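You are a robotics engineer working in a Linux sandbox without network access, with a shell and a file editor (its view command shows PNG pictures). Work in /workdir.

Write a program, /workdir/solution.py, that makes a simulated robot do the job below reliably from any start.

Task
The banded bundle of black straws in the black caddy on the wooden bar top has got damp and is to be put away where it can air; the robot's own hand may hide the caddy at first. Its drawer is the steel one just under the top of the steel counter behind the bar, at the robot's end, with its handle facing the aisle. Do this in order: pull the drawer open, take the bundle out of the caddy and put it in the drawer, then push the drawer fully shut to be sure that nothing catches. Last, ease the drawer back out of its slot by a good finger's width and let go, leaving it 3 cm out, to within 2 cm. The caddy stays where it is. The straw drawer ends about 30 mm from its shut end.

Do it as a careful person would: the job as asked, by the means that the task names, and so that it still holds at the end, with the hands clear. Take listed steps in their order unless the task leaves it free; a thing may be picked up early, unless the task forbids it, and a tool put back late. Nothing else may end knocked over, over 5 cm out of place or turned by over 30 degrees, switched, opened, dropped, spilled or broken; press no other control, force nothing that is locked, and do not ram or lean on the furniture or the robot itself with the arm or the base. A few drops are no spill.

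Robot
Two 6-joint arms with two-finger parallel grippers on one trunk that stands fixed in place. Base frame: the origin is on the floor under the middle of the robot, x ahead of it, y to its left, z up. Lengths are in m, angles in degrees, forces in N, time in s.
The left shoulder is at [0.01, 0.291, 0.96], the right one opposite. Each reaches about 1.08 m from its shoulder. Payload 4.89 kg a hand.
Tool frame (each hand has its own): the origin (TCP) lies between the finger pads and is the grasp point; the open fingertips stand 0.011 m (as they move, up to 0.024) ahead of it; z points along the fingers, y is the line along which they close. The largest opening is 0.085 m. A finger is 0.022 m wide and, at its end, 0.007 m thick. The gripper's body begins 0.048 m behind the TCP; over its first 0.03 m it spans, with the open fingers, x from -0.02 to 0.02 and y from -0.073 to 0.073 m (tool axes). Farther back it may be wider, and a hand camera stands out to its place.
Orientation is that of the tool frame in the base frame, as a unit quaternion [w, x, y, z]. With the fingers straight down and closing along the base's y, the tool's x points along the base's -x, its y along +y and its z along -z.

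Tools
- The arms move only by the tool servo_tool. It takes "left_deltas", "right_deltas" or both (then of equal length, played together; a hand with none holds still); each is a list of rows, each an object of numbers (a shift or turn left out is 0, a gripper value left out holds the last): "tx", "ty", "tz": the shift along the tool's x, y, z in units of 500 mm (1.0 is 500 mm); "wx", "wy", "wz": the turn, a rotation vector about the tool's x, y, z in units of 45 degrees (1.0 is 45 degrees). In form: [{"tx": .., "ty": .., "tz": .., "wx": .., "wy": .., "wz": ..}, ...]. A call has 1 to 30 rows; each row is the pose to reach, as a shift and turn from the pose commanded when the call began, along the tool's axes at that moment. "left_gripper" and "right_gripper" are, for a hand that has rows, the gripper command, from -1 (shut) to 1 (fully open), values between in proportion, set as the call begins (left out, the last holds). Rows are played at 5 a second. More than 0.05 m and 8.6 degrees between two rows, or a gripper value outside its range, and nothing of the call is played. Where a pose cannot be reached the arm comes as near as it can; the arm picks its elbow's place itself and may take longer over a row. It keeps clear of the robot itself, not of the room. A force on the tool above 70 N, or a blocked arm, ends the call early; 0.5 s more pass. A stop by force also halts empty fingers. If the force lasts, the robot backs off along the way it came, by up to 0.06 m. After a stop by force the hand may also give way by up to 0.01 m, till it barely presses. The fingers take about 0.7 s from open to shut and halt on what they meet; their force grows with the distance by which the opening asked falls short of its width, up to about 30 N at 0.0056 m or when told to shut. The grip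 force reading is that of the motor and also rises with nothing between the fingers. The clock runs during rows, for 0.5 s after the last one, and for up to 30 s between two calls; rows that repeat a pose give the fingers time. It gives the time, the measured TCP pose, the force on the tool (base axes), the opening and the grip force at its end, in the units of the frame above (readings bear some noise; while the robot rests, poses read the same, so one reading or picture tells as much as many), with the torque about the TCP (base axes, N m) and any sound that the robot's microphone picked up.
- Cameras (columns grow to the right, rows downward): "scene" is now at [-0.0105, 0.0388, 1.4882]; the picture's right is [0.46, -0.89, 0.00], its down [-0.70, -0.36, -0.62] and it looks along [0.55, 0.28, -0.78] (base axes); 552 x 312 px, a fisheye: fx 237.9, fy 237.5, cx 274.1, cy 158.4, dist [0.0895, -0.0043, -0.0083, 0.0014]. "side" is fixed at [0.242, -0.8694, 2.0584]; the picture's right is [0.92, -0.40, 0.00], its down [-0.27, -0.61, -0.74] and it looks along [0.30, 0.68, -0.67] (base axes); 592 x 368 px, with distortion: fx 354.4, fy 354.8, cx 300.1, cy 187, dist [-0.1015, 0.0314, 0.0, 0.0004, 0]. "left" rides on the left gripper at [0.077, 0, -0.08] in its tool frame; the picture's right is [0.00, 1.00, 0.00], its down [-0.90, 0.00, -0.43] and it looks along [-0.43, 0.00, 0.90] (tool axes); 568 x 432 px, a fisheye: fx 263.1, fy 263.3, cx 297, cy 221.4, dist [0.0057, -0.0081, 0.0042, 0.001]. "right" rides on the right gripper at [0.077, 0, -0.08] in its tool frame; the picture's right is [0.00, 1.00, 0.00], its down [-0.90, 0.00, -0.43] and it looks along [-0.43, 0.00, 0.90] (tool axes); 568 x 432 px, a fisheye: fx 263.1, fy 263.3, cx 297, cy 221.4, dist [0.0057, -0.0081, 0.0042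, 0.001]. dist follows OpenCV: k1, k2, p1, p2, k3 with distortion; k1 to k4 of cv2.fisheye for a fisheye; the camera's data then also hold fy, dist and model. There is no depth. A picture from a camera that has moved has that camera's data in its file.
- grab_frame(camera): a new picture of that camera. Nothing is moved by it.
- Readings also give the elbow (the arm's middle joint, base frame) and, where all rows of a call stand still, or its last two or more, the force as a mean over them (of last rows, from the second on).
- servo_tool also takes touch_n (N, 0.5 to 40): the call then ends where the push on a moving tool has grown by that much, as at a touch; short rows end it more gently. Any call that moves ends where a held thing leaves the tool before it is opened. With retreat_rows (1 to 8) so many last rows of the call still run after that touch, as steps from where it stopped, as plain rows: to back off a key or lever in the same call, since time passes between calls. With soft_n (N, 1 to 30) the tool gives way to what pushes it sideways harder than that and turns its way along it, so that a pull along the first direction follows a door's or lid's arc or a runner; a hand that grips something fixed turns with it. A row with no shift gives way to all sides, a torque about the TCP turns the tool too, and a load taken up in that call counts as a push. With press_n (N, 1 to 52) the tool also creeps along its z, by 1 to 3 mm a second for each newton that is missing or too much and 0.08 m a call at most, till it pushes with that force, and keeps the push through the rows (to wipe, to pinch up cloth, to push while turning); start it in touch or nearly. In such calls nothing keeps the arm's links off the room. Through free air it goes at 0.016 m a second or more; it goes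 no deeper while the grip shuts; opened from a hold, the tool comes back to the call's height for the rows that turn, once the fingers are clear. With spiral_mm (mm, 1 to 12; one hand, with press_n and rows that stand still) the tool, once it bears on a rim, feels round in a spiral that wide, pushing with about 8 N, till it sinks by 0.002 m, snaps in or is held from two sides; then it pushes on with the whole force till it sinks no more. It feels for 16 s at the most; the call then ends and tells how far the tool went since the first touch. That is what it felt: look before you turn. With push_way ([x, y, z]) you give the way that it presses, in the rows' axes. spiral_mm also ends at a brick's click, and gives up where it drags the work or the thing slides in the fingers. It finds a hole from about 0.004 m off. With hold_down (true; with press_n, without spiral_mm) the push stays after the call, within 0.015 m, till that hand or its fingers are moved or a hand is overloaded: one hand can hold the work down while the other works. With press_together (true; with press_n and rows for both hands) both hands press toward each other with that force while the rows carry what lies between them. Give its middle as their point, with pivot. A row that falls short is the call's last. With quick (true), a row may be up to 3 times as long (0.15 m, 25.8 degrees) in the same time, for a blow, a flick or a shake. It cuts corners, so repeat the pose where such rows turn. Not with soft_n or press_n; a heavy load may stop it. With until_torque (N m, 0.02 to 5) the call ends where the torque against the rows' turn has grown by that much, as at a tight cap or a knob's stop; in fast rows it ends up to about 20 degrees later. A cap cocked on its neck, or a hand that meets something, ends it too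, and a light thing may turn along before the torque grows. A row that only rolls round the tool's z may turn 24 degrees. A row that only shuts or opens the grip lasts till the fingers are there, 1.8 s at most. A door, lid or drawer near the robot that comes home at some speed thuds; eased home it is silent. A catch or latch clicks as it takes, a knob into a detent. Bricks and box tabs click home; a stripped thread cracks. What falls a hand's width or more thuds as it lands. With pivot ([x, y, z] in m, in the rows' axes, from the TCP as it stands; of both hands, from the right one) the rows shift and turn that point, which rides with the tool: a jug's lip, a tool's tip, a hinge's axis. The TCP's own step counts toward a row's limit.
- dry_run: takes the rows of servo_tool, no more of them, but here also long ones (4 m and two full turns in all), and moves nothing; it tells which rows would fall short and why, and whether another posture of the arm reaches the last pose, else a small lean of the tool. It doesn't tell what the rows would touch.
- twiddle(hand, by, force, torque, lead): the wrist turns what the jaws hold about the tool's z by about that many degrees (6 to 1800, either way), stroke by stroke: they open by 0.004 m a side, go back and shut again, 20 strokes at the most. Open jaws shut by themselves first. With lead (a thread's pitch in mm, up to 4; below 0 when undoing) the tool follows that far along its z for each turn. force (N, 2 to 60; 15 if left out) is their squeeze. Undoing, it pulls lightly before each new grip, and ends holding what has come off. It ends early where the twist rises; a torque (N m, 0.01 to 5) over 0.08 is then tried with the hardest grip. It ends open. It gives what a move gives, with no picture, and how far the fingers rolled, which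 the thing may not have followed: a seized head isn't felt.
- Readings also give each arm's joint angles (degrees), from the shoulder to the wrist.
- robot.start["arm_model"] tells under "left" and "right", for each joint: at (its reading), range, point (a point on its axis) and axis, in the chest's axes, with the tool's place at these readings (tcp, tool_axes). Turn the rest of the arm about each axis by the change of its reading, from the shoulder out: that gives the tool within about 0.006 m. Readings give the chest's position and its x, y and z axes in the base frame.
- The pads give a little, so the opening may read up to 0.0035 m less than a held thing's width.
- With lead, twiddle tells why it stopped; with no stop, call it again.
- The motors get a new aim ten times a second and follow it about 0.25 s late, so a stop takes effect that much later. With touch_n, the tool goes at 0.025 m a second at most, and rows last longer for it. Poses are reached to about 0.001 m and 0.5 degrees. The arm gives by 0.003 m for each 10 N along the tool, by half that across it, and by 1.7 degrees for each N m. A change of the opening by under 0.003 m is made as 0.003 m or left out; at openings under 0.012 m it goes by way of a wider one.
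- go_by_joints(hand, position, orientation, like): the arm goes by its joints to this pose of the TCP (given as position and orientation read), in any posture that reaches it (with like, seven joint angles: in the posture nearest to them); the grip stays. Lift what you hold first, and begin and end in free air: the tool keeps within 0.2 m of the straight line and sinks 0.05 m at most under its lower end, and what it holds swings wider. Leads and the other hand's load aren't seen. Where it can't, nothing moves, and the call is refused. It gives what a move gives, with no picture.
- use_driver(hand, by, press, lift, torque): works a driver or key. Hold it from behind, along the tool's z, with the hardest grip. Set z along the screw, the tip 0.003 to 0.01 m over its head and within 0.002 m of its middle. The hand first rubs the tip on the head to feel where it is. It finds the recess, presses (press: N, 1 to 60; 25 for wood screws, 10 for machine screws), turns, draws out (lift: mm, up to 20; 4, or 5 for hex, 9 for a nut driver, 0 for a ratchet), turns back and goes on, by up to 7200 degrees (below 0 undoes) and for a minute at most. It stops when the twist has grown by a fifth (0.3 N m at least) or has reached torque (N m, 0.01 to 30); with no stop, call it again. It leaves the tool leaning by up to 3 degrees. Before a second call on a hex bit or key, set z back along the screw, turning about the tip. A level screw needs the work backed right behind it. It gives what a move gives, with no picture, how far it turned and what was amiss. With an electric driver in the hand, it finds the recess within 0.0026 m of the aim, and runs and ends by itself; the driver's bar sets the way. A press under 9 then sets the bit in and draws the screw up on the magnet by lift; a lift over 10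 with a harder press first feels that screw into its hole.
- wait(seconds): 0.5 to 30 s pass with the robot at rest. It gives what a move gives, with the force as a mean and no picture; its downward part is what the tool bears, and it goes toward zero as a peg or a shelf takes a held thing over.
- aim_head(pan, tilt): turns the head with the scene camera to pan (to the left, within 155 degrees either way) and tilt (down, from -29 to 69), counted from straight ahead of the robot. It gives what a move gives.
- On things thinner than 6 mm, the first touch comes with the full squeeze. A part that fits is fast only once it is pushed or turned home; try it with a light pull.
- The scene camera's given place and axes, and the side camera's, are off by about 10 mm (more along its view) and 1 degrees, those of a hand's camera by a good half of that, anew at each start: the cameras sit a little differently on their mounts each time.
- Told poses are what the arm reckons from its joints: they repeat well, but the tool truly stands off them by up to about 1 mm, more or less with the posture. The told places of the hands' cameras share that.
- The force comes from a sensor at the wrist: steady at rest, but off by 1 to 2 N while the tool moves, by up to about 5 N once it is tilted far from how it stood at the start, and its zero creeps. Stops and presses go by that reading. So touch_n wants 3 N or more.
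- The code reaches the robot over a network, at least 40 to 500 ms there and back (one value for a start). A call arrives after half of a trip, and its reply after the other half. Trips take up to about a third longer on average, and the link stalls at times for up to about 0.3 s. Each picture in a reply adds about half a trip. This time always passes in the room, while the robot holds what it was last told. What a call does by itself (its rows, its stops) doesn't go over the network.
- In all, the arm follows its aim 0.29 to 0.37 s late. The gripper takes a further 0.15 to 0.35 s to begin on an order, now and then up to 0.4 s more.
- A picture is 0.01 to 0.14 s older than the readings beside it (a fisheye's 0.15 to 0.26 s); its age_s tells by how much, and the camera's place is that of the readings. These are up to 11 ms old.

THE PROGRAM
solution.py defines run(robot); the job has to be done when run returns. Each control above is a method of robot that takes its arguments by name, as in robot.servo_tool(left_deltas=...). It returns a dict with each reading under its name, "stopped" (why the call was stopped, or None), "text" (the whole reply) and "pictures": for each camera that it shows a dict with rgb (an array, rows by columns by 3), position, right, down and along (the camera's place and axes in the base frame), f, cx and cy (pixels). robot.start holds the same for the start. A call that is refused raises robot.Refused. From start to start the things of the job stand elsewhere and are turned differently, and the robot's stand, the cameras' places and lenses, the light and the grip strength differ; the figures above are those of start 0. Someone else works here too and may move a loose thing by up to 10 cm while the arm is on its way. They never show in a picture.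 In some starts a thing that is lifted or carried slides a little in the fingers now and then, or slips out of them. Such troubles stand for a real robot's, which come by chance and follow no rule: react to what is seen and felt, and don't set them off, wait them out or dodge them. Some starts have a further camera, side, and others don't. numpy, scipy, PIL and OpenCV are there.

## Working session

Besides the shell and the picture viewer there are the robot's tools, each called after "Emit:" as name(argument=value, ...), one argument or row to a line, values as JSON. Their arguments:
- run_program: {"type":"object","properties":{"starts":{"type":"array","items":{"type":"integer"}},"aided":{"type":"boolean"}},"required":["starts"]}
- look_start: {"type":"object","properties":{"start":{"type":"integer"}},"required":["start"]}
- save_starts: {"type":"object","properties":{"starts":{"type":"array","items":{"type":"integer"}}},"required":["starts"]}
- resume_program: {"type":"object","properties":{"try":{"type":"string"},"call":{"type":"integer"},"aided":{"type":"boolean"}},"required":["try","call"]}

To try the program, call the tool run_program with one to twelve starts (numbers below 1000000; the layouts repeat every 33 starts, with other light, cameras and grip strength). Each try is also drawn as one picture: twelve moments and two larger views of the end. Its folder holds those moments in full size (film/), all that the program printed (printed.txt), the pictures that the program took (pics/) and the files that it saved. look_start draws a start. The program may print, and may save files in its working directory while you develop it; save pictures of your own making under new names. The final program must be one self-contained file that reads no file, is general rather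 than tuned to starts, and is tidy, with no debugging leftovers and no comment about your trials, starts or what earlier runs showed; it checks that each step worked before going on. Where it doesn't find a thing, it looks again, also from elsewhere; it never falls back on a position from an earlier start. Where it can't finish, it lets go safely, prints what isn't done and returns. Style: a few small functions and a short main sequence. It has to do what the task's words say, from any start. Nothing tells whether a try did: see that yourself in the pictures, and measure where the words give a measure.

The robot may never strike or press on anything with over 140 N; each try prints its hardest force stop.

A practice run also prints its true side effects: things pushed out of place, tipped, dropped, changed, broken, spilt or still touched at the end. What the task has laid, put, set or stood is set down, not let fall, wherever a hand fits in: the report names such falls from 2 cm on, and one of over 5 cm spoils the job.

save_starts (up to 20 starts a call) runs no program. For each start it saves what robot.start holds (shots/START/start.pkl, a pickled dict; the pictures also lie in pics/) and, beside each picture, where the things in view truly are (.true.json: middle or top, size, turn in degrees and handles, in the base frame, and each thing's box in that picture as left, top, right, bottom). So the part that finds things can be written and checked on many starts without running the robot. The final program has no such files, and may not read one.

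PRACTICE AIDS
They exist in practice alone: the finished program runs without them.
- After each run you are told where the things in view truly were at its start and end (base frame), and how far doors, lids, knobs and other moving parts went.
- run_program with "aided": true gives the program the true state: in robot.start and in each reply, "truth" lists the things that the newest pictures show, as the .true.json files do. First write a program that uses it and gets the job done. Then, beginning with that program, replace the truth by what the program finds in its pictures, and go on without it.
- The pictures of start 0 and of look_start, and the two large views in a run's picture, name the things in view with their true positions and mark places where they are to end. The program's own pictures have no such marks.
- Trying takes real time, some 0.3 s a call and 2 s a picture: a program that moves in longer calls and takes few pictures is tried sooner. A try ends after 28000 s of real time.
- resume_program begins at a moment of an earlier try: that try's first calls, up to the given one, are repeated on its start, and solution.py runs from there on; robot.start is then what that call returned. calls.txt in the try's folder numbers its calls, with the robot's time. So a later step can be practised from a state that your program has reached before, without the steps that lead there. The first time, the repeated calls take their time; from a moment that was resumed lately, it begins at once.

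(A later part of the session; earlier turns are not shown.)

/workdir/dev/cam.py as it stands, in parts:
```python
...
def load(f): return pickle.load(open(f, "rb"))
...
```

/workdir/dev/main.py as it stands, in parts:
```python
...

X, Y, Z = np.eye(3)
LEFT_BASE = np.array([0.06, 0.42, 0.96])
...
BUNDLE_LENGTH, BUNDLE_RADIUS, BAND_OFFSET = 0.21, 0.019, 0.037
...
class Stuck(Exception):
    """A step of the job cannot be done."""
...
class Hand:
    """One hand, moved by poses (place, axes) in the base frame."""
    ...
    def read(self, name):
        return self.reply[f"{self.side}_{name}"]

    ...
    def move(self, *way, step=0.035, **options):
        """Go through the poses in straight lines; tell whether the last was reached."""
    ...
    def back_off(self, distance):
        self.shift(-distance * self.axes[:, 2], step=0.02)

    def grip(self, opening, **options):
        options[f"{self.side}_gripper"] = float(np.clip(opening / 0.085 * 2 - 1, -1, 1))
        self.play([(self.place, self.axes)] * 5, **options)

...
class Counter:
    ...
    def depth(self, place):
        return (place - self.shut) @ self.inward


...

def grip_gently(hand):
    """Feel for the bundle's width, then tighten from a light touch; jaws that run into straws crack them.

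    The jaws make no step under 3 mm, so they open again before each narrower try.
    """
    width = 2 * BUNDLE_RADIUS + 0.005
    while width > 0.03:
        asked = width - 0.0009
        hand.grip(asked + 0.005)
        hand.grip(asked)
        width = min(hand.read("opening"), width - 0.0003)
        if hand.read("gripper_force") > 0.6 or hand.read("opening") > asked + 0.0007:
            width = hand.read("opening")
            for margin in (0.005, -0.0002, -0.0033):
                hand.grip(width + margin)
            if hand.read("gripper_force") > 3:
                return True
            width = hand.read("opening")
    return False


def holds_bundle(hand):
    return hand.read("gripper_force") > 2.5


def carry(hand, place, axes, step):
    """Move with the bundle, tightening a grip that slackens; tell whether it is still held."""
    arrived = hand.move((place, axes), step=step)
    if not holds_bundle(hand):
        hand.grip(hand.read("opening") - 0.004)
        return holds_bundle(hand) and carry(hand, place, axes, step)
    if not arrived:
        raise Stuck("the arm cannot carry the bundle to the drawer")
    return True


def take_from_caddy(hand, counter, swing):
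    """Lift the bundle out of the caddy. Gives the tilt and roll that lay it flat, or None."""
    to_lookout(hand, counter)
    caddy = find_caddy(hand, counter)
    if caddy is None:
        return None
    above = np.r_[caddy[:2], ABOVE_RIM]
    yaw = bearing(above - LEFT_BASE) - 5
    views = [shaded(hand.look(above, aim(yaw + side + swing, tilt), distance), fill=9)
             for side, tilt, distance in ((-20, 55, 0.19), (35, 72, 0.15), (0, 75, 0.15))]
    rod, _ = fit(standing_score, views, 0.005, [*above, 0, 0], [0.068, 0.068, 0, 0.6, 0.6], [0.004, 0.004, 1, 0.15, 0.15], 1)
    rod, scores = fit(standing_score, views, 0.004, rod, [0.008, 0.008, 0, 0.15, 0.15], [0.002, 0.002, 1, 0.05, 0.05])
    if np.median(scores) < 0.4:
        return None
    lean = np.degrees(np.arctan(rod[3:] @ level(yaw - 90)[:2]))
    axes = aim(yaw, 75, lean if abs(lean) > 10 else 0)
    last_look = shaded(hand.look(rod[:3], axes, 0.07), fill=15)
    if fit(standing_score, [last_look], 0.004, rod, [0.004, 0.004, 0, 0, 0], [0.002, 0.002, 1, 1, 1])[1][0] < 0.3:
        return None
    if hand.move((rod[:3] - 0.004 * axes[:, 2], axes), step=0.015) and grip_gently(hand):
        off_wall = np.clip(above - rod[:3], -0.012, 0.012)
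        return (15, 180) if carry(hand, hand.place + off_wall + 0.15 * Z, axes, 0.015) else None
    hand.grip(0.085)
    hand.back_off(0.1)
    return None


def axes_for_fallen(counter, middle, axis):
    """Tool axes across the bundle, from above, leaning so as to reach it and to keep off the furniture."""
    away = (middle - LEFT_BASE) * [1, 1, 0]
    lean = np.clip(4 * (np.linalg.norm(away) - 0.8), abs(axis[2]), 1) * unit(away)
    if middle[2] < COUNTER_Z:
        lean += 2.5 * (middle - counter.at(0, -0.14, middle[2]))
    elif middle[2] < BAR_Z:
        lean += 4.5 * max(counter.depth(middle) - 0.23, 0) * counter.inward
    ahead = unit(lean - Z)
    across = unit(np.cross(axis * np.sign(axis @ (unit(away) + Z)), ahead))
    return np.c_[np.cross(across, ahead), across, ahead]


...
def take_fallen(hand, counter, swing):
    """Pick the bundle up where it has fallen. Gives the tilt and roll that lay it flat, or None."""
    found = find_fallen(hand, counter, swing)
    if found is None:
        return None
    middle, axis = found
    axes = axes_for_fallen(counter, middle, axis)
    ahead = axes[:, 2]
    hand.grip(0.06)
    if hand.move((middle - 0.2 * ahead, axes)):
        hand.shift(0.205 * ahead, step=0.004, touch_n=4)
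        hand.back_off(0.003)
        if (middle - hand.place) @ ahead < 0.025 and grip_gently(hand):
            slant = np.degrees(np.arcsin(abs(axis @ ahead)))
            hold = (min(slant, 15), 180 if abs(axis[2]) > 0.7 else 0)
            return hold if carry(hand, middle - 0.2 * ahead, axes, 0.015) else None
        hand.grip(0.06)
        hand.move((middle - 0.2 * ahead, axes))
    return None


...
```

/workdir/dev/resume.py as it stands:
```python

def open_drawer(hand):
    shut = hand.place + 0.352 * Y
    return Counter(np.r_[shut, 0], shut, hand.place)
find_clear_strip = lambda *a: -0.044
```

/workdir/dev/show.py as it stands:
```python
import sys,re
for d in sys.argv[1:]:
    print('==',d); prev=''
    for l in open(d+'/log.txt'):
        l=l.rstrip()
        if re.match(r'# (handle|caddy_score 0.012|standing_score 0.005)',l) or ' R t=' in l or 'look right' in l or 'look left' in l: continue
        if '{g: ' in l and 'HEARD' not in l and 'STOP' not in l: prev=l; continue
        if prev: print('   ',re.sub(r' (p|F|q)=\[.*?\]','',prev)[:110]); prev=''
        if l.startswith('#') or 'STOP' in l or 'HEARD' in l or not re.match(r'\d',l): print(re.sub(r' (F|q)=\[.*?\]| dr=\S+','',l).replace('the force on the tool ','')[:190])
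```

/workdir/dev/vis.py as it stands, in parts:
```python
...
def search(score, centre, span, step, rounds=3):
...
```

```bash
cd /workdir/dev && cat slide.py; python3 slide.py '../runs/017_*'; ls ../runs/017_start41 | head -30; sed -n 45,52p ../runs/017_start41/calls.txt | cut -c1-300
```

```text
import re,glob,sys,numpy as np
for d in sorted(glob.glob(sys.argv[1])):
    out=[]
    for l in open(d+'/log.txt'):
        m=re.search(r' L t=.* p=(\[.*?\]) op=(\S+) gf=(\S+) .* B=(\[.*?\]) tilt=(\S+)',l)
        if m and float(m[3])>2.5:
            out.append(f"{np.linalg.norm(np.array(eval(m[1]))-eval(m[4]))*1000:.0f}/{float(m[3]):.0f}N/{m[5]}")
    print(d[-11:],' '.join(out))
017_start37 50/3N/1 50/11N/1 45/10N/2 45/11N/24 44/10N/68 45/10N/81 44/10N/82 44/10N/88
017_start39 50/14N/0 50/13N/1 50/13N/25 50/13N/76 50/13N/90 50/14N/90 50/13N/89
017_start40 49/5N/0 49/5N/0 48/5N/25 49/5N/76 49/5N/90 49/5N/90 49/5N/90
017_start41 48/5N/0 48/5N/0 31/8N/89 31/7N/89 32/7N/89 31/7N/89
017_start43 50/11N/0 49/10N/0 49/9N/24 50/9N/76 49/8N/90 49/9N/90 48/9N/90
017_start44 49/4N/0 49/4N/0 49/4N/25 49/4N/76 48/4N/90 48/4N/90 49/5N/90
017_start45 50/9N/0 50/9N/1 50/9N/25 49/9N/76 50/8N/88 49/8N/88 49/7N/88
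017_start46 49/8N/0 49/8N/0 50/7N/25 48/8N/76 48/8N/90 48/8N/90 48/7N/89
017_start47 49/7N/0 50/7N/0 50/5N/25 50/4N/76 61/12N/52 61/12N/52 57/12N/69 52/13N/89
017_start48 50/6N/0 49/6N/1 50/5N/24 51/3N/75 60/9N/47 60/10N/47 53/10N/70 48/9N/89
017_start49 50/8N/0 50/8N/0 49/8N/25 51/9N/76 50/8N/90 50/8N/89 50/8N/89
017_start50 49/10N/0 49/9N/1 49/9N/25 49/9N/76 49/9N/90 49/10N/90 49/10N/90
calls.txt
film
film.png
log.txt
pics
printed.txt
solution.py
v002_right.pkl
v004_right.pkl
v006_right.pkl
v008_right.pkl
v017_left.pkl
v021_left.pkl
v023_left.pkl
v025_left.pkl
v027_left.pkl
v029_left.pkl
v054_left.pkl
v056_left.pkl
v058_left.pkl
v060_left.pkl
v064_left.pkl
v066_left.pkl
v098_left.pkl
v100_left.pkl
v102_left.pkl
v104_left.pkl
v108_left.pkl
v110_left.pkl
v141_left.pkl
45 98.1 s servo_tool
46 100.5 s servo_tool
47 102.7 s servo_tool
48 106.0 s servo_tool
49 111.4 s servo_tool
50 113.8 s servo_tool
51 116.6 s servo_tool
52 119.4 s servo_tool
```

```bash
cd /workdir/dev && cat > gf.py <<'E'
import re,glob,sys,numpy as np
for d in sorted(glob.glob(sys.argv[1])):
    out=[];asked=None;prev=None
    try: L=open(d+'/log.txt').readlines()
    except: continue
    for l in L:
        if ' L t=' not in l: continue
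        g=re.search(r'\{g: ([\d.]+)',l); m=re.search(r'op=(\S+) gf=(\S+)',l)
        if g: prev,asked=asked,float(g[1])
        if m and g and float(m[2])>2.5:
            out.append(f"[{1000*prev:.1f}>{1000*asked:.1f} op{1000*float(m[1]):.1f} {float(m[2]):.1f}N k={float(m[2])/(1000*(float(m[1])-asked)+1e-6):.1f}{' '+l[l.index('HEARD'):].strip() if 'HEARD' in l else ''}]")
        elif 'HEARD' in l and 'thud' not in l: out.append(l[l.index('HEARD'):].strip())
    print(d[8:],' '.join(out[:4]))
E
python3 gf.py '../runs/0*'
```

```text
007_start1 
007_start10 
007_start2 
007_start3 
007_start4 
007_start5 
007_start6 
007_start7 
007_start8 
007_start9 
010_start11 [38.9>35.8 op38.8 7.4N k=2.5]
010_start12 [38.9>35.8 op38.9 6.4N k=2.1]
010_start13 [39.0>35.9 op38.8 10.9N k=3.8]
010_start14 [39.0>35.9 op38.7 6.2N k=2.2]
011_start15 [39.0>35.9 op38.8 8.4N k=2.9]
011_start16 [39.1>36.0 op38.7 7.1N k=2.6]
011_start17 [36.2>33.1 op36.0 8.3N k=2.9]
011_start18 [39.0>35.9 op38.7 9.2N k=3.3]
011_start19 [39.0>35.9 op38.9 7.0N k=2.3]
011_start33 [27.7>24.6 op27.9 9.9N k=3.0]
011_start34 [37.8>34.7 op37.3 7.1N k=2.7]
011_start35 [38.9>35.8 op38.9 10.8N k=3.5]
011_start36 [38.5>35.4 op38.1 10.5N k=3.9]
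011_start37 [36.3>33.2 op35.5 11.2N k=4.9] HEARD crack
011_start38 [39.1>36.0 op38.9 7.6N k=2.6]
011_start42 [39.0>35.9 op38.9 7.1N k=2.4]
012_start9 [39.1>36.0 op38.9 9.8N k=3.4]
013_start1 [37.7>34.6 op37.2 6.9N k=2.7] [37.7>34.6 op37.2 9.9N k=3.8]
013_start2 [39.4>36.3 op39.3 5.6N k=1.9] [58.0>58.0 op62.0 2.8N k=0.7]
013_start3 [38.1>35.0 op38.0 8.8N k=2.9]
013_start4 [36.1>33.0 op36.1 5.2N k=1.7]
013_start5 [39.0>35.9 op38.8 6.9N k=2.4] [35.0>31.9 op34.8 6.9N k=2.4]
013_start6 [36.3>33.2 op36.0 6.3N k=2.2]
014_start3 [35.5>32.4 op35.1 11.5N k=4.3]
015_start6 [37.7>34.6 op37.2 6.5N k=2.5]
016_start2 [47.1>42.1 op43.6 4.5N k=3.0] [40.6>37.5 op38.4 2.8N k=3.1] [47.1>42.1 op43.2 3.4N k=3.1] [36.1>31.1 op32.4 2.6N k=2.0]
017_start37 [40.6>35.6 op36.5 2.7N k=3.0] [36.3>33.2 op35.5 11.1N k=4.8]
017_start39 [36.1>33.0 op36.1 13.5N k=4.4]
017_start40 [38.2>35.1 op37.6 4.9N k=2.0]
017_start41 [37.4>34.3 op36.3 5.0N k=2.5] [34.1>31.0 op33.2 7.8N k=3.5] [34.1>31.0 op33.2 7.0N k=3.2] [35.4>32.3 op33.2 7.1N k=7.9]
017_start43 [38.9>35.8 op38.8 11.0N k=3.7]
017_start44 [39.4>36.3 op38.9 4.4N k=1.7]
017_start45 [39.0>35.9 op38.4 9.2N k=3.7]
017_start46 [38.9>35.8 op38.8 7.9N k=2.6]
017_start47 [39.0>35.9 op38.4 7.3N k=2.9] [35.9>32.4 op36.0 12.1N k=3.4]
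017_start48 [39.0>35.9 op38.9 5.7N k=1.9] [35.9>32.4 op36.0 9.4N k=2.6]
017_start49 [39.2>36.1 op38.6 8.1N k=3.2]
017_start50 [37.4>34.3 op37.3 9.8N k=3.3]
```

```bash
cd /workdir/dev && for s in 47 48; do sed -n '/gf=[4-9]\./,$p' ../runs/017_start$s/log.txt | grep ' L t=' | sed 's/ F=\[[^]]*\]//' | cut -c1-230 | tail -12; echo; done
```

```text
43 L t=82 5 {g: 0.0359} p=[0.9619, 0.5738, 1.2581] op=0.0384 gf=7.3 q=[-22.4, 37.2, 0.0, 63.8, 175.5, 74.0, -4.1] B=[0.966, 0.575, 1.209] tilt=0 yaw=177.0 dr=0.3523  
44 L t=84 11  p=[0.9502, 0.5855, 1.4075] op=0.0384 gf=6.7 q=[-23.5, 35.3, 0.0, 44.8, 154.5, 73.3, -4.6] B=[0.954, 0.586, 1.358] tilt=0 yaw=177.0 dr=0.3523  
45 L t=89 19  p=[0.5516, 0.2247, 1.3496] op=0.0376 gf=5.2 q=[5.5, -17.5, 0.0, 98.2, 130.6, 86.9, -3.0] B=[0.535, 0.228, 1.303] tilt=25 yaw=154.0 dr=0.3523  
46 L t=92 13  p=[0.5189, 0.1152, 1.0404] op=0.0376 gf=4.4 q=[23.0, 1.1, 0.0, 111.2, 130.7, 97.6, -68.4] B=[0.525, 0.162, 1.025] tilt=76 yaw=106.0 dr=0.3523  
47 L t=96 14  p=[0.4725, -0.0434, 1.0031] op=0.0364 gf=1.3 q=[39.5, 14.3, 0.0, 99.2, 125.8, 99.3, -134.0] B=[0.515, -0.04, 0.96] tilt=52 yaw=-25.0 dr=0.3523 STOP in row 13 (left hand): the held thing left the tool; the commanded p
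48 L t=98 5 {g: 0.0324} p=[0.4724, -0.0435, 1.003] op=0.036 gf=12.1 q=[39.5, 14.3, 0.0, 99.3, 125.9, 99.2, -134.1] B=[0.515, -0.04, 0.96] tilt=52 yaw=-25.0 dr=0.3523  
49 L t=99 2  p=[0.469, -0.0578, 0.9997] op=0.036 gf=12.5 q=[40.9, 16.0, 0.0, 97.1, 124.2, 99.7, -139.9] B=[0.511, -0.058, 0.956] tilt=52 yaw=-34.0 dr=0.3523  
50 L t=102 14  p=[0.47, -0.0584, 0.8012] op=0.036 gf=12.3 q=[41.0, 32.7, 0.0, 108.2, 152.6, 100.1, -140.3] B=[0.519, -0.059, 0.773] tilt=69 yaw=-50.0 dr=0.3523  
51 L t=107 28 {touch_n: 4} p=[0.4706, -0.058, 0.7505] op=0.036 gf=12.8 q=[41.0, 38.5, 0.0, 108.7, 159.0, 100.1, -140.4] B=[0.521, -0.059, 0.738] tilt=89 yaw=-89.0 dr=0.3523 STOP in row 20 (left hand): the force on the tool changed
52 L t=109 5 {g: 0.056} p=[0.4707, -0.058, 0.7505] op=0.056 gf=0.1 q=[41.0, 38.5, 0.0, 108.7, 159.0, 100.1, -140.4] B=[0.52, -0.059, 0.738] tilt=89 yaw=-89.0 dr=0.3523  
53 L t=112 8  p=[0.471, -0.0582, 1.0003] op=0.056 gf=0.1 q=[40.9, 16.0, 0.0, 97.4, 125.2, 100.1, -140.5] B=[0.52, -0.059, 0.738] tilt=89 yaw=-89.0 dr=0.3523  
54 L t=112 1  p=[0.4711, -0.0582, 1.0001] op=0.056 gf=0.0 q=[40.9, 16.0, 0.0, 97.4, 125.2, 100.1, -140.4] B=[0.52, -0.059, 0.738] tilt=89 yaw=-89.0 dr=0.3523  

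43 L t=84 5 {g: 0.0359} p=[0.9336, 0.571, 1.2584] op=0.0389 gf=5.7 q=[-23.0, 32.9, 0.0, 70.6, 177.7, 73.8, -4.2] B=[0.939, 0.572, 1.209] tilt=0 yaw=180.0 dr=0.3532  
44 L t=87 11  p=[0.9452, 0.5834, 1.4081] op=0.0389 gf=6.2 q=[-23.6, 34.3, 0.0, 46.3, 155.0, 72.9, -4.7] B=[0.951, 0.585, 1.359] tilt=1 yaw=179.0 dr=0.3532  
45 L t=91 18  p=[0.7075, 0.1251, 1.3484] op=0.038 gf=4.6 q=[14.9, 8.5, 0.0, 74.8, 133.4, 93.7, 2.7] B=[0.693, 0.129, 1.301] tilt=24 yaw=157.0 dr=0.3532  
46 L t=95 13  p=[0.6799, 0.0145, 1.0396] op=0.0376 gf=3.1 q=[25.5, 26.1, 0.0, 79.4, 123.5, 98.3, -65.8] B=[0.687, 0.061, 1.021] tilt=75 yaw=104.0 dr=0.3532  
47 L t=98 14  p=[0.6392, -0.1291, 1.0071] op=0.0364 gf=1.1 q=[36.5, 37.3, 0.0, 64.6, 114.9, 98.8, -128.8] B=[0.676, -0.123, 0.961] tilt=47 yaw=-12.0 dr=0.3532 STOP in row 12 (left hand): the held thing left the tool; the commanded
48 L t=100 5 {g: 0.0324} p=[0.6392, -0.1292, 1.007] op=0.036 gf=9.4 q=[36.5, 37.3, 0.0, 64.6, 114.9, 98.8, -128.7] B=[0.676, -0.123, 0.96] tilt=47 yaw=-12.0 dr=0.3532  
49 L t=102 3  p=[0.6312, -0.1595, 1.0003] op=0.036 gf=9.8 q=[38.8, 40.5, 0.0, 59.8, 112.1, 99.6, -142.2] B=[0.669, -0.159, 0.954] tilt=47 yaw=-31.0 dr=0.3532  
50 L t=105 14  p=[0.6294, -0.1602, 0.8005] op=0.0356 gf=9.7 q=[38.9, 51.3, 0.0, 71.5, 134.4, 99.4, -142.0] B=[0.674, -0.159, 0.772] tilt=70 yaw=-50.0 dr=0.3532  
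51 L t=110 27 {touch_n: 4} p=[0.6295, -0.1603, 0.7517] op=0.036 gf=9.4 q=[38.8, 55.3, 0.0, 71.8, 138.7, 99.3, -142.0] B=[0.675, -0.16, 0.738] tilt=89 yaw=-88.0 dr=0.3532 STOP in row 18 (left hand): the force on the tool changed by
52 L t=112 5 {g: 0.056} p=[0.6295, -0.1603, 0.7518] op=0.056 gf=0.1 q=[38.8, 55.3, 0.0, 71.8, 138.7, 99.3, -142.0] B=[0.675, -0.16, 0.738] tilt=89 yaw=-88.0 dr=0.3532  
53 L t=114 8  p=[0.6291, -0.1592, 1.002] op=0.056 gf=0.0 q=[38.8, 40.3, 0.0, 59.8, 111.6, 99.3, -142.1] B=[0.675, -0.16, 0.738] tilt=89 yaw=-88.0 dr=0.3532  
54 L t=115 1  p=[0.6292, -0.1592, 1.0018] op=0.056 gf=0.1 q=[38.8, 40.3, 0.0, 59.8, 111.6, 99.3, -142.1] B=[0.675, -0.16, 0.738] tilt=89 yaw=-88.0 dr=0.3532  
```

```bash
cd /workdir/dev && grep -n "gf=[3-9]\.\|gf=1[0-9]" ../runs/017_start39/log.txt | head -2 | cut -c1-150; grep -n "gf=[3-9]\.\|gf=1[0-9]" ../runs/017_start44/log.txt | head -2 | cut -c1-150; cat main.py > ../solution.py; cat >> ../solution.py <<'E'

def run(robot):
    h = Hand(robot, "left")
    asked = h.read("opening") - 0.0028
    for k in range(14):
        asked -= 0.001
        h.grip(asked)
        print(f"asked {1000*asked:.1f} op {1000*h.read('opening'):.1f} gf {h.read('gripper_force')}", h.reply.get("heard", ""), h.reply["stopped"] or "")
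        if h.reply.get("heard") or h.read("gripper_force") > 29: break
E
```

```text
57:49 L t=98 5 {g: 0.033} p=[0.8312, 0.8098, 1.2578] op=0.0361 gf=13.5 F=[-5.6, 0.2, 0.4] q=[-40.9, 29.9, 0.0, 75.5, 179.7, 71.7, -4.8] B=[0.841, 0.81
58:50 L t=101 11  p=[0.8433, 0.8225, 1.4073] op=0.0361 gf=13.3 F=[-6.2, 0.4, -0.7] q=[-41.0, 30.8, 0.0, 51.9, 156.7, 71.7, -5.4] B=[0.852, 0.826, 1.35
49:41 L t=75 5 {g: 0.0363} p=[0.8877, 0.5407, 1.258] op=0.0389 gf=4.4 F=[2.6, 1.9, -2.4] q=[-22.6, 26.1, 0.0, 81.2, 181.3, 72.6, -4.9] B=[0.89, 0.541,
50:42 L t=78 11  p=[0.8959, 0.5529, 1.4077] op=0.0389 gf=4.2 F=[2.4, 2.5, -3.2] q=[-23.2, 25.1, 0.0, 60.7, 160.2, 72.5, -5.0] B=[0.898, 0.553, 1.359] 
```

Emit:
resume_program(
  try="017_start47",
  call=43,
)

```text
start 47: the program ran to its end; ended at 94 s after 7 calls; force stops 0; side effects: straws broken; straws is still touched; underbar units drawer00 is still touched; picture: runs/018_start47/film.png
truly, at the start (base frame, m): straw drawer middle [0.52, 0.183, 0.755], slid to 0.0 (shut 0.0, open 0.36); banded straw bundle middle [0.964, 0.579, 1.209], turned -179.0 degrees
truly, at the end (base frame, m): straw drawer middle [0.52, -0.17, 0.755], slid to 0.3523 (shut 0.0, open 0.36); banded straw bundle middle [0.967, 0.575, 1.209], turned 177.0 degrees; straw drawer top [0.52, -0.087, 0.72], turned 0.0 degrees; straw caddy middle [0.988, 0.6, 1.157], turned -180.0 degrees; tea light middle [0.49, -0.223, 0.727], turned -176.0 degrees; tea light middle [0.551, -0.222, 0.727], turned -178.0 degrees; tea light middle [0.43, -0.222, 0.727], turned 173.0 degrees; tea light middle [0.61, -0.223, 0.727], turned -180.0 degrees; tea light middle [0.371, -0.222, 0.727], turned 179.0 degrees; tea light middle [0.67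, -0.222, 0.727], turned -176.0 degrees; tea light middle [0.49, -0.133, 0.727], turned -177.0 degrees; tea light middle [0.55, -0.133, 0.727], turned -178.0 degrees; tea light middle [0.43, -0.132, 0.727], turned -177.0 degrees; tea light middle [0.61, -0.133, 0.727], turned -173.0 degrees; tea light middle [0.37, -0.132, 0.727], turned -180.0 degrees; tea light middle [0.67, -0.132, 0.727], turned 179.0 degrees
truly, parts that move: straw drawer slides from 0 (shut) to 360 (open) mm: 0 at the start, 0 to 352.3 on the way, 352.3 at the end; glasswasher program dial turns from 0 (shut) to 240 (open) degrees: 0 at the start, 0 to 0 on the way, 0 at the end; cleaning cupboard door turns from 0 (shut) to 100 (open) degrees: 0 at the start, 0 to 0 on the way, 0 at the end
asked 34.6 op 38.0 gf 10.6  
asked 33.6 op 38.0 gf 16.1  
asked 32.6 op 38.0 gf 20.2  
asked 31.6 op 37.2 gf 22.8  
asked 30.6 op 36.4 gf 23.6  
asked 29.6 op 36.4 gf 23.5  
asked 28.6 op 34.8 gf 22.8 crack
```

Emit:
resume_program(
  try="017_start39",
  call=49,
)

```text
start 39: the program ran to its end; ended at 109 s after 6 calls; force stops 0; side effects: straws broken; straws is still touched; underbar units drawer00 is still touched; picture: runs/019_start39/film.png
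truly, at the start (base frame, m): straw drawer middle [0.57, 0.233, 0.755], slid to 0.0 (shut 0.0, open 0.36); banded straw bundle middle [0.838, 0.817, 1.209], turned -179.0 degrees
truly, at the end (base frame, m): straw drawer middle [0.57, -0.12, 0.755], slid to 0.3526 (shut 0.0, open 0.36); banded straw bundle middle [0.841, 0.814, 1.209], turned 179.0 degrees; straw drawer top [0.57, -0.038, 0.72], turned 0.0 degrees; straw caddy middle [0.862, 0.838, 1.157], turned -180.0 degrees; tea light middle [0.54, -0.173, 0.727], turned -176.0 degrees; tea light middle [0.601, -0.172, 0.727], turned -178.0 degrees; tea light middle [0.66, -0.173, 0.727], turned -180.0 degrees; tea light middle [0.48, -0.172, 0.727], turned 173.0 degrees; tea light middle [0.72, -0.172, 0.727], turned -176.0 degrees; tea light middle [0.421, -0.172, 0.727], turned 179.0 degrees; tea light middle [0.6, -0.083, 0.727], turned -178.0 degrees; tea light middle [0.54, -0.083, 0.727], turned -177.0 degrees; tea light middle [0.66, -0.083, 0.727], turned -173.0 degrees; tea light middle [0.48, -0.082, 0.727], turned -177.0 degrees; tea light middle [0.72, -0.083, 0.727], turned 179.0 degrees; tea light middle [0.42, -0.082, 0.727], turned -180.0 degrees
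truly, parts that move: straw drawer slides from 0 (shut) to 360 (open) mm: 0 at the start, 0 to 352.6 on the way, 352.6 at the end; glasswasher program dial turns from 0 (shut) to 240 (open) degrees: 0 at the start, 0 to 0 on the way, 0 at the end; cleaning cupboard door turns from 0 (shut) to 100 (open) degrees: 0 at the start, 0 to 0 on the way, 0 at the end
asked 32.3 op 36.1 gf 13.7  
asked 31.3 op 35.6 gf 17.1  
asked 30.3 op 35.2 gf 20.4  
asked 29.3 op 35.2 gf 21.0  
asked 28.3 op 34.1 gf 21.0  
asked 27.3 op 33.2 gf 21.3 crack
```

Emit:
resume_program(
  try="017_start44",
  call=41,
)

```text
start 44: the program ran to its end; ended at 92 s after 9 calls; force stops 0; side effects: straws broken; straws is still touched; underbar units drawer00 is still touched; picture: runs/020_start44/film.png
truly, at the start (base frame, m): straw drawer middle [0.62, 0.082, 0.755], slid to 0.0 (shut 0.0, open 0.36); banded straw bundle middle [0.889, 0.545, 1.209], turned -179.0 degrees
truly, at the end (base frame, m): straw drawer middle [0.62, -0.27, 0.755], slid to 0.3522 (shut 0.0, open 0.36); banded straw bundle middle [0.891, 0.541, 1.209], turned 179.0 degrees; straw drawer top [0.62, -0.187, 0.72], turned 0.0 degrees; straw caddy middle [0.912, 0.567, 1.157], turned 180.0 degrees; tea light middle [0.651, -0.322, 0.727], turned -178.0 degrees; tea light middle [0.59, -0.323, 0.727], turned -176.0 degrees; tea light middle [0.71, -0.323, 0.727], turned -180.0 degrees; tea light middle [0.53, -0.322, 0.727], turned 172.0 degrees; tea light middle [0.77, -0.322, 0.727], turned -176.0 degrees; tea light middle [0.65, -0.233, 0.727], turned -178.0 degrees; tea light middle [0.59, -0.233, 0.727], turned -177.0 degrees; tea light middle [0.71, -0.233, 0.727],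 turned -173.0 degrees; tea light middle [0.53, -0.232, 0.727], turned -177.0 degrees; tea light middle [0.77, -0.232, 0.727], turned 179.0 degrees
truly, parts that move: straw drawer slides from 0 (shut) to 360 (open) mm: 0 at the start, 0 to 352.2 on the way, 352.2 at the end; glasswasher program dial turns from 0 (shut) to 240 (open) degrees: 0 at the start, 0 to 0 on the way, 0 at the end; cleaning cupboard door turns from 0 (shut) to 100 (open) degrees: 0 at the start, 0 to 0 on the way, 0 at the end
asked 35.1 op 38.5 gf 7.2  
asked 34.1 op 38.5 gf 10.9  
asked 33.1 op 38.5 gf 13.9  
asked 32.1 op 38.5 gf 17.2  
asked 31.1 op 38.5 gf 17.6  
asked 30.1 op 36.7 gf 16.6  
asked 29.1 op 36.4 gf 16.7  
asked 28.1 op 35.6 gf 17.6  
asked 27.1 op 35.3 gf 21.8 crack
```

Emit:
resume_program(
  try="017_start41",
  call=47,
)

```text
start 41: the program ran to its end; ended at 121 s after 8 calls; force stops 0; side effects: straws broken; straws is still touched; underbar units drawer00 is still touched; picture: runs/021_start41/film.png
truly, at the start (base frame, m): straw drawer middle [0.57, 0.132, 0.755], slid to 0.0 (shut 0.0, open 0.36); banded straw bundle middle [0.839, 0.725, 1.209], turned -179.0 degrees
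truly, at the end (base frame, m): straw drawer middle [0.57, -0.22, 0.755], slid to 0.3519 (shut 0.0, open 0.36); banded straw bundle middle [0.839, 0.723, 1.209], turned 177.0 degrees; straw drawer top [0.57, -0.137, 0.72], turned 0.0 degrees; straw caddy middle [0.862, 0.747, 1.157], turned 180.0 degrees; tea light middle [0.54, -0.273, 0.727], turned -176.0 degrees; tea light middle [0.601, -0.272, 0.727], turned -178.0 degrees; tea light middle [0.66, -0.273, 0.727], turned -180.0 degrees; tea light middle [0.48, -0.272, 0.727], turned 172.0 degrees; tea light middle [0.72, -0.272, 0.727], turned -176.0 degrees; tea light middle [0.6, -0.183, 0.727], turned -178.0 degrees; tea light middle [0.54, -0.183, 0.727], turned -177.0 degrees; tea light middle [0.66, -0.183, 0.727], turned -173.0 degrees; tea light middle [0.48, -0.182, 0.727], turned -177.0 degrees; tea light middle [0.72, -0.182, 0.727], turned 179.0 degrees
truly, parts that move: straw drawer slides from 0 (shut) to 360 (open) mm: 0 at the start, 0 to 351.9 on the way, 351.9 at the end; glasswasher program dial turns from 0 (shut) to 240 (open) degrees: 0 at the start, 0 to 0 on the way, 0 at the end; cleaning cupboard door turns from 0 (shut) to 100 (open) degrees: 0 at the start, 0 to 0 on the way, 0 at the end
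asked 32.5 op 36.3 gf 8.3  
asked 31.5 op 36.1 gf 12.4  
asked 30.5 op 36.1 gf 16.3  
asked 29.5 op 35.6 gf 19.0  
asked 28.5 op 35.6 gf 19.1  
asked 27.5 op 34.1 gf 20.6  
asked 26.5 op 34.1 gf 20.0  
asked 25.5 op 32.8 gf 19.8 crack
```

```bash
cd /workdir/dev && cat > kin.py <<'E'
import pickle,numpy as np,re,sys
from scipy.spatial.transform import Rotation as R
np.set_printoptions(precision=3,suppress=True,linewidth=200)
S=pickle.load(open('../shots/0/start.pkl','rb')); M=S['arm_model']['left']
def fk(q):
    T=np.eye(4); pts=[]
    for j,qi in zip(M['joints'],q):
        p,a=np.array(j['point']),np.array(j['axis'])
        pts.append((T[:3,:3]@p+T[:3,3]+[0,0,0.96],T[:3,:3]@a))
        r=R.from_rotvec(np.radians(qi-j['at'])*a).as_matrix(); U=np.eye(4); U[:3,:3]=r; U[:3,3]=p-r@p; T=T@U
    return pts,T[:3,:3]@np.array(M['tcp'])+T[:3,3]+[0,0,0.96]
if __name__=='__main__':
    print(M)
    for d,hy in (('014_start3',None),('016_start2',None),('017_start41',None)):
        print(d)
        for l in open(f'../runs/{d}/log.txt'):
            if ' L t=' in l and 'STOP' in l:
                q=eval(re.search(r'q=(\[.*?\])',l)[1]); pts,tcp=fk(q)
                print(l.split()[0],'tcp',tcp,'elbow',pts[3][0],'w1',pts[4][0],'w2',pts[5][0],'w3',pts[6][0],l[l.index('STOP')+10:][:75].strip())
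E
python3 kin.py; python3 - <<'E'
import pickle
for k in (2,3,8):
    S=pickle.load(open(f'/workdir/shots/{k}/start.pkl','rb'))
    import json,glob
    for f in glob.glob(f'/workdir/shots/{k}/**/*.true.json',recursive=True)[:4]:
        for t in json.load(open(f)) if isinstance(json.load(open(f)),list) else json.load(open(f)).get('things',[]):
            if t['name']=='straw drawer' and 'handles' in t: print(k,t['handles']);break
E
```

```text
{'at': [21.09, -11.07, 0.0, 72.89, 61.89, 89.99, 21.08], 'range': [[-170.0, 170.0], [-95.0, 112.0], [0.0, 0.0], [2.0, 164.0], [-66.0, 273.0], [-170.0, 170.0], [-175.0, 175.0]], 'point': [[0.06, 0.42, 0.0], [0.0103, 0.2912, 0.0], [0.0103, 0.2912, 0.0], [-0.0187, 0.4428, 0.4171], [0.3037, 0.3185, 0.6022], [0.258, 0.2, 0.6022], [0.3514, 0.164, 0.5023]], 'axis': [[0.0, 0.0, -1.0], [0.3599, 0.933, 0.0], [0.0, 0.0, 0.0], [0.3599, 0.933, 0.0], [-0.3599, -0.933, 0.0], [0.933, -0.3599, 0.0012], [-0.0011, 0.0006, 1.0]], 'slides': [False, False, False, False, False, False, False], 'tcp': [0.3516, 0.1639, 0.3603], 'tool_axes': [[-1.0, 0.0001, -0.0011], [0.0001, 1.0, -0.0006], [0.0011, -0.0006, -1.0]]}
014_start3
2 [[0.62, -0.113, 0.776]]
2 [[0.62, -0.113, 0.776]]
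2 [[0.62, -0.113, 0.776]]
2 [[0.62, -0.113, 0.776]]
3 [[0.52, -0.013, 0.776]]
3 [[0.52, -0.013, 0.776]]
3 [[0.52, -0.013, 0.776]]
3 [[0.52, -0.013, 0.776]]
8 [[0.57, -0.063, 0.776]]
8 [[0.57, -0.063, 0.776]]
8 [[0.57, -0.063, 0.776]]
8 [[0.57, -0.063, 0.776]]Traceback (most recent call last):
  File "/workdir/dev/kin.py", line 18, in <module>
    q=eval(re.search(r'q=(\[.*?\])',l)[1]); pts,tcp=fk(q)
                                                    ~~^^^
  File "/workdir/dev/kin.py", line 7, in fk
    for j,qi in zip(M['joints'],q):
                    ~^^^^^^^^^^
KeyError: 'joints'
```

```bash
cd /workdir/dev && sed -i "s/for j,qi in zip(M\['joints'\],q):/for at,p,a,qi in zip(M['at'],M['point'],M['axis'],q):/; s/p,a=np.array(j\['point'\]),np.array(j\['axis'\])/p,a=np.array(p),np.array(a)/; s/qi-j\['at'\]/qi-at/; s/^    print(M)$//" kin.py && python3 kin.py
```

```text
014_start3
20 tcp [0.574 0.381 0.987] elbow [0.121 0.41  1.381] w1 [0.359 0.397 1.069] w2 [0.352 0.27  1.069] w3 [0.486 0.313 1.076] w 22 (left hand): the arm was blocked (forearm on something outside); the c
45 tcp [ 0.473 -0.063  0.751] elbow [0.256 0.24  1.291] w1 [0.419 0.098 0.964] w2 [0.335 0.002 0.964] w3 [ 0.435 -0.062  0.888] w 19 (left hand): the force on the tool changed by as much as was asked; th
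016_start2
20 tcp [0.938 0.123 0.94 ] elbow [0.389 0.356 1.222] w1 [0.756 0.293 1.099] w2 [0.734 0.168 1.099] w3 [0.868 0.141 1.063] w 12 (left hand): the force on the tool changed by as much as was asked; th
43 tcp [0.94  0.115 0.933] elbow [0.393 0.354 1.216] w1 [0.758 0.29  1.089] w2 [0.736 0.165 1.089] w3 [0.87  0.135 1.055] w 14 (left hand): the force on the tool changed by as much as was asked; th
66 tcp [0.94  0.115 0.932] elbow [0.393 0.354 1.215] w1 [0.76  0.29  1.091] w2 [0.737 0.164 1.091] w3 [0.871 0.135 1.055] w 14 (left hand): the force on the tool changed by as much as was asked; th
89 tcp [0.948 0.117 0.913] elbow [0.403 0.353 1.201] w1 [0.768 0.289 1.073] w2 [0.746 0.164 1.073] w3 [0.88  0.136 1.036] w 19 (left hand): the force on the tool changed by as much as was asked; th
117 tcp [0.935 0.117 0.937] elbow [0.389 0.355 1.221] w1 [0.755 0.292 1.096] w2 [0.733 0.166 1.096] w3 [0.867 0.137 1.06 ] w 3 (left hand): the arm was blocked; the commanded pose is now the measure
137 tcp [0.943 0.118 0.913] elbow [0.401 0.353 1.204] w1 [0.767 0.289 1.078] w2 [0.745 0.164 1.078] w3 [0.878 0.136 1.038] w 19 (left hand): the force on the tool changed by as much as was asked; th
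163 tcp [0.931 0.119 0.933] elbow [0.388 0.356 1.222] w1 [0.754 0.292 1.097] w2 [0.732 0.167 1.097] w3 [0.865 0.138 1.057] w 4 (left hand): the arm was blocked; the commanded pose is now the measure
164 tcp [0.93  0.116 0.922] elbow [0.391 0.354 1.219] w1 [0.754 0.289 1.086] w2 [0.732 0.164 1.086] w3 [0.864 0.135 1.046] w 6 (left hand): the force on the tool changed by as much as was asked; the
166 tcp [0.931 0.119 0.934] elbow [0.388 0.356 1.222] w1 [0.754 0.292 1.097] w2 [0.732 0.167 1.097] w3 [0.865 0.138 1.058] w 3 (left hand): the arm was blocked; the commanded pose is now the measure
017_start41
49 tcp [0.62  0.221 1.354] elbow [-0.003  0.42   1.38 ] w1 [0.384 0.377 1.424] w2 [0.37  0.25  1.424] w3 [0.509 0.234 1.441] w 20 (left hand): the held thing left the tool; the commanded pose is now t
70 tcp [0.504 0.29  0.917] elbow [0.14  0.391 1.376] w1 [0.441 0.311 1.138] w2 [0.408 0.188 1.138] w3 [0.504 0.215 1.038] w 18 (left hand): the force on the tool changed by as much as was asked; th
93 tcp [0.503 0.265 0.957] elbow [0.125 0.392 1.379] w1 [0.447 0.289 1.181] w2 [0.408 0.168 1.181] w3 [0.502 0.191 1.078] w 4 (left hand): the held thing left the tool; the commanded pose is now th
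114 tcp [0.504 0.289 0.918] elbow [0.14  0.391 1.376] w1 [0.442 0.31  1.139] w2 [0.409 0.188 1.139] w3 [0.504 0.215 1.039] w 18 (left hand): the force on the tool changed by as much as was asked; th
136 tcp [0.503 0.267 0.955] elbow [0.127 0.392 1.379] w1 [0.449 0.29  1.179] w2 [0.41  0.169 1.179] w3 [0.504 0.192 1.076] w 3 (left hand): the held thing left the tool; the commanded pose is now th
157 tcp [0.504 0.29  0.918] elbow [0.139 0.392 1.377] w1 [0.441 0.313 1.14 ] w2 [0.409 0.19  1.14 ] w3 [0.504 0.217 1.039] w 18 (left hand): the force on the tool changed by as much as was asked; th
199 tcp [0.502 0.292 0.916] elbow [0.139 0.392 1.377] w1 [0.438 0.312 1.137] w2 [0.406 0.189 1.137] w3 [0.501 0.217 1.037] w 18 (left hand): the force on the tool changed by as much as was asked; th
222 tcp [0.502 0.271 0.95 ] elbow [0.127 0.392 1.379] w1 [0.446 0.293 1.174] w2 [0.409 0.172 1.174] w3 [0.502 0.196 1.071] w 3 (left hand): the held thing left the tool; the commanded pose is now th
```

```bash
cd /workdir/dev && cat > clear.py <<'E'
import numpy as np
np.set_printoptions(precision=3,suppress=True,linewidth=200)
Z=np.array([0,0,1.]);IN=np.array([0,1.,0]);B=np.array([0.06,0.42,0.96])
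unit=lambda v:v/np.linalg.norm(v)
def arm(p,a):
    W=p-0.242*a; d=(W-B)[:2]; r=np.linalg.norm(d); b=np.arctan2(d[1],d[0])+np.arcsin(0.134/r)
    e=np.array([np.cos(b),np.sin(b),0]); n=np.array([-np.sin(b),np.cos(b),0]); u=unit(np.cross(a,n))
    w2=W-0.1*u; w1=w2+0.127*n; v=np.array([(w1-B)@e,w1[2]-B[2]]); L=np.linalg.norm(v)
    if L>0.812: return None
    al=np.arctan2(v[1],v[0])+np.arccos((0.425**2+L*L-0.392**2)/(2*0.425*L)); el=B+0.425*(np.cos(al)*e+np.sin(al)*Z)-0.007*n
    return [(el,w1,0.04),(w1+0.03*n,w2,0.042),(w2,W+0.02*u,0.042),(W,p-0.09*a,0.045),(B-0.138*n,el-0.131*n,0.055)]
def gap(p,a,hx,hy):
    A=arm(p,a)
    if A is None: return -1
    lo=np.array([hx-0.27,hy+0.475,1.04]);hi=np.array([5,hy+0.9,1.10])
    return min(np.linalg.norm(np.maximum(np.maximum(lo-q,q-hi),0))-r for s,t,r in A for q in np.linspace(s,t,12))
def old(m,ax,d):
    away=(m-B)*[1,1,0]; lean=np.clip(4*(np.linalg.norm(away)-0.8),abs(ax[2]),1)*unit(away)
    return unit(lean+4.5*max(d-0.23,0)*IN-Z)
def beside(m,ax,d):
    away=(m-B)*[1,1,0]; lean=np.clip(4*(np.linalg.norm(away)-0.8),abs(ax[2]),1)*unit(away)
    return unit(lean+max(4.5*(d-0.22)-lean@IN,0)*IN-Z)
def mixed(m,ax,d):
    away=(m-B)*[1,1,0]; lean=np.clip(4*(np.linalg.norm(away)-0.8),abs(ax[2]),1)*unit(away)
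    if not lean.any(): lean=-0.2*unit(away); return unit(lean+max(1.5*(d-0.25)-lean@IN,0)*IN-Z)
    return unit(lean+max(4.5*(d-0.22)-lean@IN,0)*IN-Z)
if __name__=='__main__':
    print(arm(np.array([0.504,0.29,0.917]),unit(np.array([0,0.53,-0.85])))[:2])
    print('014',gap(np.array([0.574,0.381,0.987]),unit(np.array([.088,.068,-.089])),0.52,-0.013),'016',gap(np.array([0.935,0.117,0.937]),unit(np.array([.068,-.02,-.123])),0.62,-0.113),'41',gap(np.array([0.504,0.29,0.917]),unit(np.array([0,.075,-.121])),0.57,-0.063))
    rng=np.random.default_rng(0)
    for f in (old,beside,mixed):
        row=[]
        for d in np.arange(0.1,0.56,0.05):
            ok=[];side=[]
            for _ in range(150):
                hx=rng.choice([.52,.57,.62,.67,.72]);hy=rng.choice([-.163,-.113,-.063,-.013,.037,.137]);m=np.array([hx+rng.uniform(-.15,.3),hy+d,0.898]);y=rng.uniform(0,np.pi);ax=np.array([np.cos(y),np.sin(y),0])
                a=f(m,ax,d); g=min(gap(m-s*a,a,hx,hy) for s in (0.006,0.1,0.2)); sl=abs(unit(np.cross(ax,a))[2])
                ok.append(g>0.004); side.append(g>0.004 and sl<0.45)
            row.append(f"{d:.2f}:{np.mean(ok):.2f}/{np.mean(side):.2f}")
        print(f.__name__,*row)
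E
python3 clear.py
```

```text
[(array([0.141, 0.391, 1.376]), array([0.442, 0.31 , 1.138]), 0.04), (array([0.449, 0.339, 1.138]), array([0.409, 0.188, 1.138]), 0.042)]
014 -0.006273331204929476 016 -0.0007050490740128854 41 0.039924769676909035
old 0.10:1.00/0.97 0.15:1.00/0.97 0.20:0.97/0.97 0.25:0.95/0.95 0.30:0.95/0.95 0.35:0.90/0.67 0.40:0.90/0.43 0.45:0.38/0.15 0.50:0.06/0.03 0.55:0.09/0.01
beside 0.10:1.00/0.97 0.15:0.99/0.99 0.20:1.00/0.99 0.25:0.98/0.97 0.30:0.92/0.91 0.35:0.90/0.64 0.40:0.92/0.36 0.45:0.37/0.13 0.50:0.11/0.01 0.55:0.13/0.04
mixed 0.10:0.89/0.87 0.15:0.77/0.73 0.20:0.83/0.83 0.25:0.85/0.85 0.30:0.86/0.85 0.35:0.77/0.69 0.40:0.77/0.71 0.45:0.48/0.41 0.50:0.01/0.00 0.55:0.01/0.01
```

```bash
cd /workdir/dev && cp main.py main_v1.py && python3 - <<'E'
s=open('main.py').read()
old=s[s.index("def grip_gently(hand):"):s.index("def take_from_caddy(")]
new='''def holds_bundle(hand):
    return hand.read("gripper_force") > 2.5


def tighten(hand):
    """Squeeze in small steps to about half of what cracks straws; tell whether the bundle is held."""
    for squeeze in (0.0031, 0.004, 0.005):
        if hand.read("gripper_force") < 9 and hand.read("opening") > 0.03:
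            hand.grip(hand.read("opening") - squeeze)
    return holds_bundle(hand)


def grip_gently(hand):
    """Feel for the bundle's width, then tighten from a light touch; jaws that run into straws crack them.

    The jaws make no step under 3 mm, so they open again before each narrower try.
    """
    width = 2 * BUNDLE_RADIUS + 0.005
    while width > 0.03:
        asked = width - 0.0009
        hand.grip(asked + 0.005)
        hand.grip(asked)
        width = min(hand.read("opening"), width - 0.0003)
        if hand.read("gripper_force") > 0.6 or hand.read("opening") > asked + 0.0007:
            width = hand.read("opening")
            for margin in (0.005, -0.0002, -0.0033):
                hand.grip(width + margin)
            if holds_bundle(hand):
                return tighten(hand)
            width = hand.read("opening")
    return False


def carry(hand, place, axes, step):
    """Move with the bundle, tightening a grip that slackens; tell whether it is still held."""
    for _ in range(3):
        arrived = hand.move((place, axes), step=step)
        slackened = not holds_bundle(hand)
        if not tighten(hand):
            return False
        if arrived:
            return True
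        if not slackened:
            break
    raise Stuck("the arm cannot carry the bundle to the drawer")


'''
s=s.replace(old,new)
s=s.replace("        lean += 4.5 * max(counter.depth(middle) - 0.23, 0) * counter.inward\n","        lean += max(4.5 * (counter.depth(middle) - 0.23) - lean @ counter.inward, 0) * counter.inward\n")
old=s[s.index("    hand.grip(0.06)\n    if hand.move((middle - 0.2 * ahead, axes)):"):s.index("        if (middle - hand.place) @ ahead < 0.025")]
new='''    if hand.move((middle - 0.2 * ahead, axes)):
        for opening in (0.06, 0.045):
            hand.grip(opening)
            hand.move((middle + 0.005 * ahead, axes), step=0.004, touch_n=4)
            hand.back_off(0.002)
'''
s=s.replace(old,new)
s=s.replace("X, Y, Z = np.eye(3)","Z = np.array([0, 0, 1.0])")
open('main.py','w').write(s)
E
sed -i 's/0.352 \* Y/np.array([0, 0.352, 0])/' resume.py
grep -n "\bX\b\|\bY\b" main.py; cat main.py wrap.py resume.py > ../solution.py; python3 -c "import ast;ast.parse(open('../solution.py').read())"
```

```text
(no output)
```

Emit:
resume_program(
  try="017_start41",
  call=50,
  aided=true,
)

```text
start 41: the program ran to its end; ended at 282 s after 65 calls; force stops 0; side effects: none; picture: runs/022_start41/film.png
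truly, at the start (base frame, m): straw drawer middle [0.57, 0.132, 0.755], slid to 0.0 (shut 0.0, open 0.36); banded straw bundle middle [0.839, 0.725, 1.209], turned -179.0 degrees
truly, at the end (base frame, m): straw drawer middle [0.57, 0.104, 0.755], slid to 0.0282 (shut 0.0, open 0.36); banded straw bundle middle [0.521, 0.214, 0.738], turned 89.0 degrees; tea light middle [0.601, 0.052, 0.727], turned -178.0 degrees; tea light middle [0.66, 0.051, 0.727], turned -180.0 degrees; tea light middle [0.54, 0.051, 0.727], turned -176.0 degrees; tea light middle [0.72, 0.052, 0.727], turned -176.0 degrees; tea light middle [0.481, 0.052, 0.727], turned 172.0 degrees; bar towel middle [0.554, 0.17, 0.881], its own corners [[0.611, 0.271, 0.881], [0.608, 0.271, 0.883], [0.607, 0.071, 0.883], [0.609, 0.07, 0.881]], 54% lying open; tea light middle [0.421, 0.052, 0.727], turned 179.0 degrees; tea light middle [0.6, 0.141, 0.727], turned -178.0 degrees; tea light middle [0.66, 0.141, 0.727], turned -173.0 degrees; tea light middle [0.54, 0.141, 0.727], turned -177.0 degrees; tea light middle [0.72, 0.141, 0.727], turned 179.0 degrees; tea light middle [0.481, 0.142, 0.727], turned -177.0 degrees; tea light middle [0.42, 0.142, 0.727], turned -180.0 degrees; glasswasher program dial middle [0.95, -0.053, 0.647], turned to 0.0 degrees (shut 0.0, open 240.0)
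truly, parts that move: straw drawer slides from 0 (shut) to 360 (open) mm: 0 at the start, 0 to 352 on the way, 28.2 at the end; cleaning cupboard door turns from 0 (shut) to 100 (open) degrees: 0 at the start, 0 to 0 on the way, 0 at the end; glasswasher program dial turns from 0 (shut) to 240 (open) degrees: 0 at the start, 0 to 0 on the way, 0 at the end
```

```bash
cd /workdir/dev && python3 show.py ../runs/022_start41 | cut -c1-200; python3 slide.py '../runs/022*'; cat main.py wrap.py resume.py > ../solution.py
```

```text
== ../runs/022_start41
2 L t=119 5 {g: 0.085} p=[0.4699, 0.0836, 1.3506] op=0.0851 gf=0.1 B=[0.476, 0.001, 0.898] tilt=89 yaw=43.0  HEARD thud
# caddy_score 0.005 [0.8839 0.7511 1.1575 3.75  ] [0.6] 0.0s
# standing_score 0.004 [0.9264 0.7932 1.257  0.     0.    ] [ 0.25  0.28 -0.01] 0.1s
    12 L t=142 5 {g: 0.085} op=0.0851 gf=0.0 B=[0.476, 0.001, 0.898] tilt=89 yaw=43.0 dr=0.3519
# bundle_score 0.011 [  0.4899   0.0039   0.88   130.       0.    ] [0.88] 1.1s
# bundle_score 0.006 [  0.4854   0.0009   0.88   131.5      0.    ] [0.7  0.67] 0.1s
    18 L t=153 5 {g: 0.06} op=0.0601 gf=0.0 B=[0.476, 0.001, 0.898] tilt=89 yaw=43.0 dr=0.3519
20 L t=166 22 {touch_n: 4} p=[0.4851, 0.0011, 0.8988] op=0.0601 gf=0.0 B=[0.476, 0.001, 0.898] tilt=89 yaw=43.0 STOP in row 22 (left hand): changed by as much as was asked; the
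    22 L t=169 5 {g: 0.045} op=0.0455 gf=1.1 B=[0.478, 0.003, 0.898] tilt=89 yaw=42.0 dr=0.3519
23 L t=171 2 {touch_n: 4} p=[0.4852, 0.0013, 0.9017] op=0.0451 gf=0.2 B=[0.478, 0.003, 0.898] tilt=89 yaw=42.0 STOP in row 2 (left hand): changed by as much as was asked; the c
    45 L t=221 5 {g: 0.0312} op=0.0348 gf=11.8 B=[0.481, 0.006, 0.898] tilt=89 yaw=40.0 dr=0.3519
50 L t=238 27 {touch_n: 4} p=[0.5207, -0.1103, 0.7484] op=0.0348 gf=11.9 B=[0.521, -0.11, 0.738] tilt=89 yaw=89.0 STOP in row 20 (left hand): changed by as much as was asked; the
    51 L t=241 5 {g: 0.056} op=0.0561 gf=0.1 B=[0.521, -0.11, 0.738] tilt=89 yaw=89.0 dr=0.352
# bundle_score 0.006 [   0.5279   -0.1131    0.72   -181.25      0.    ] [0.94] 0.2s
022_start41 53/17N/57 8/7N/89 8/6N/89 9/12N/89 9/12N/90 9/12N/68 9/12N/89 11/11N/88 10/12N/89
```

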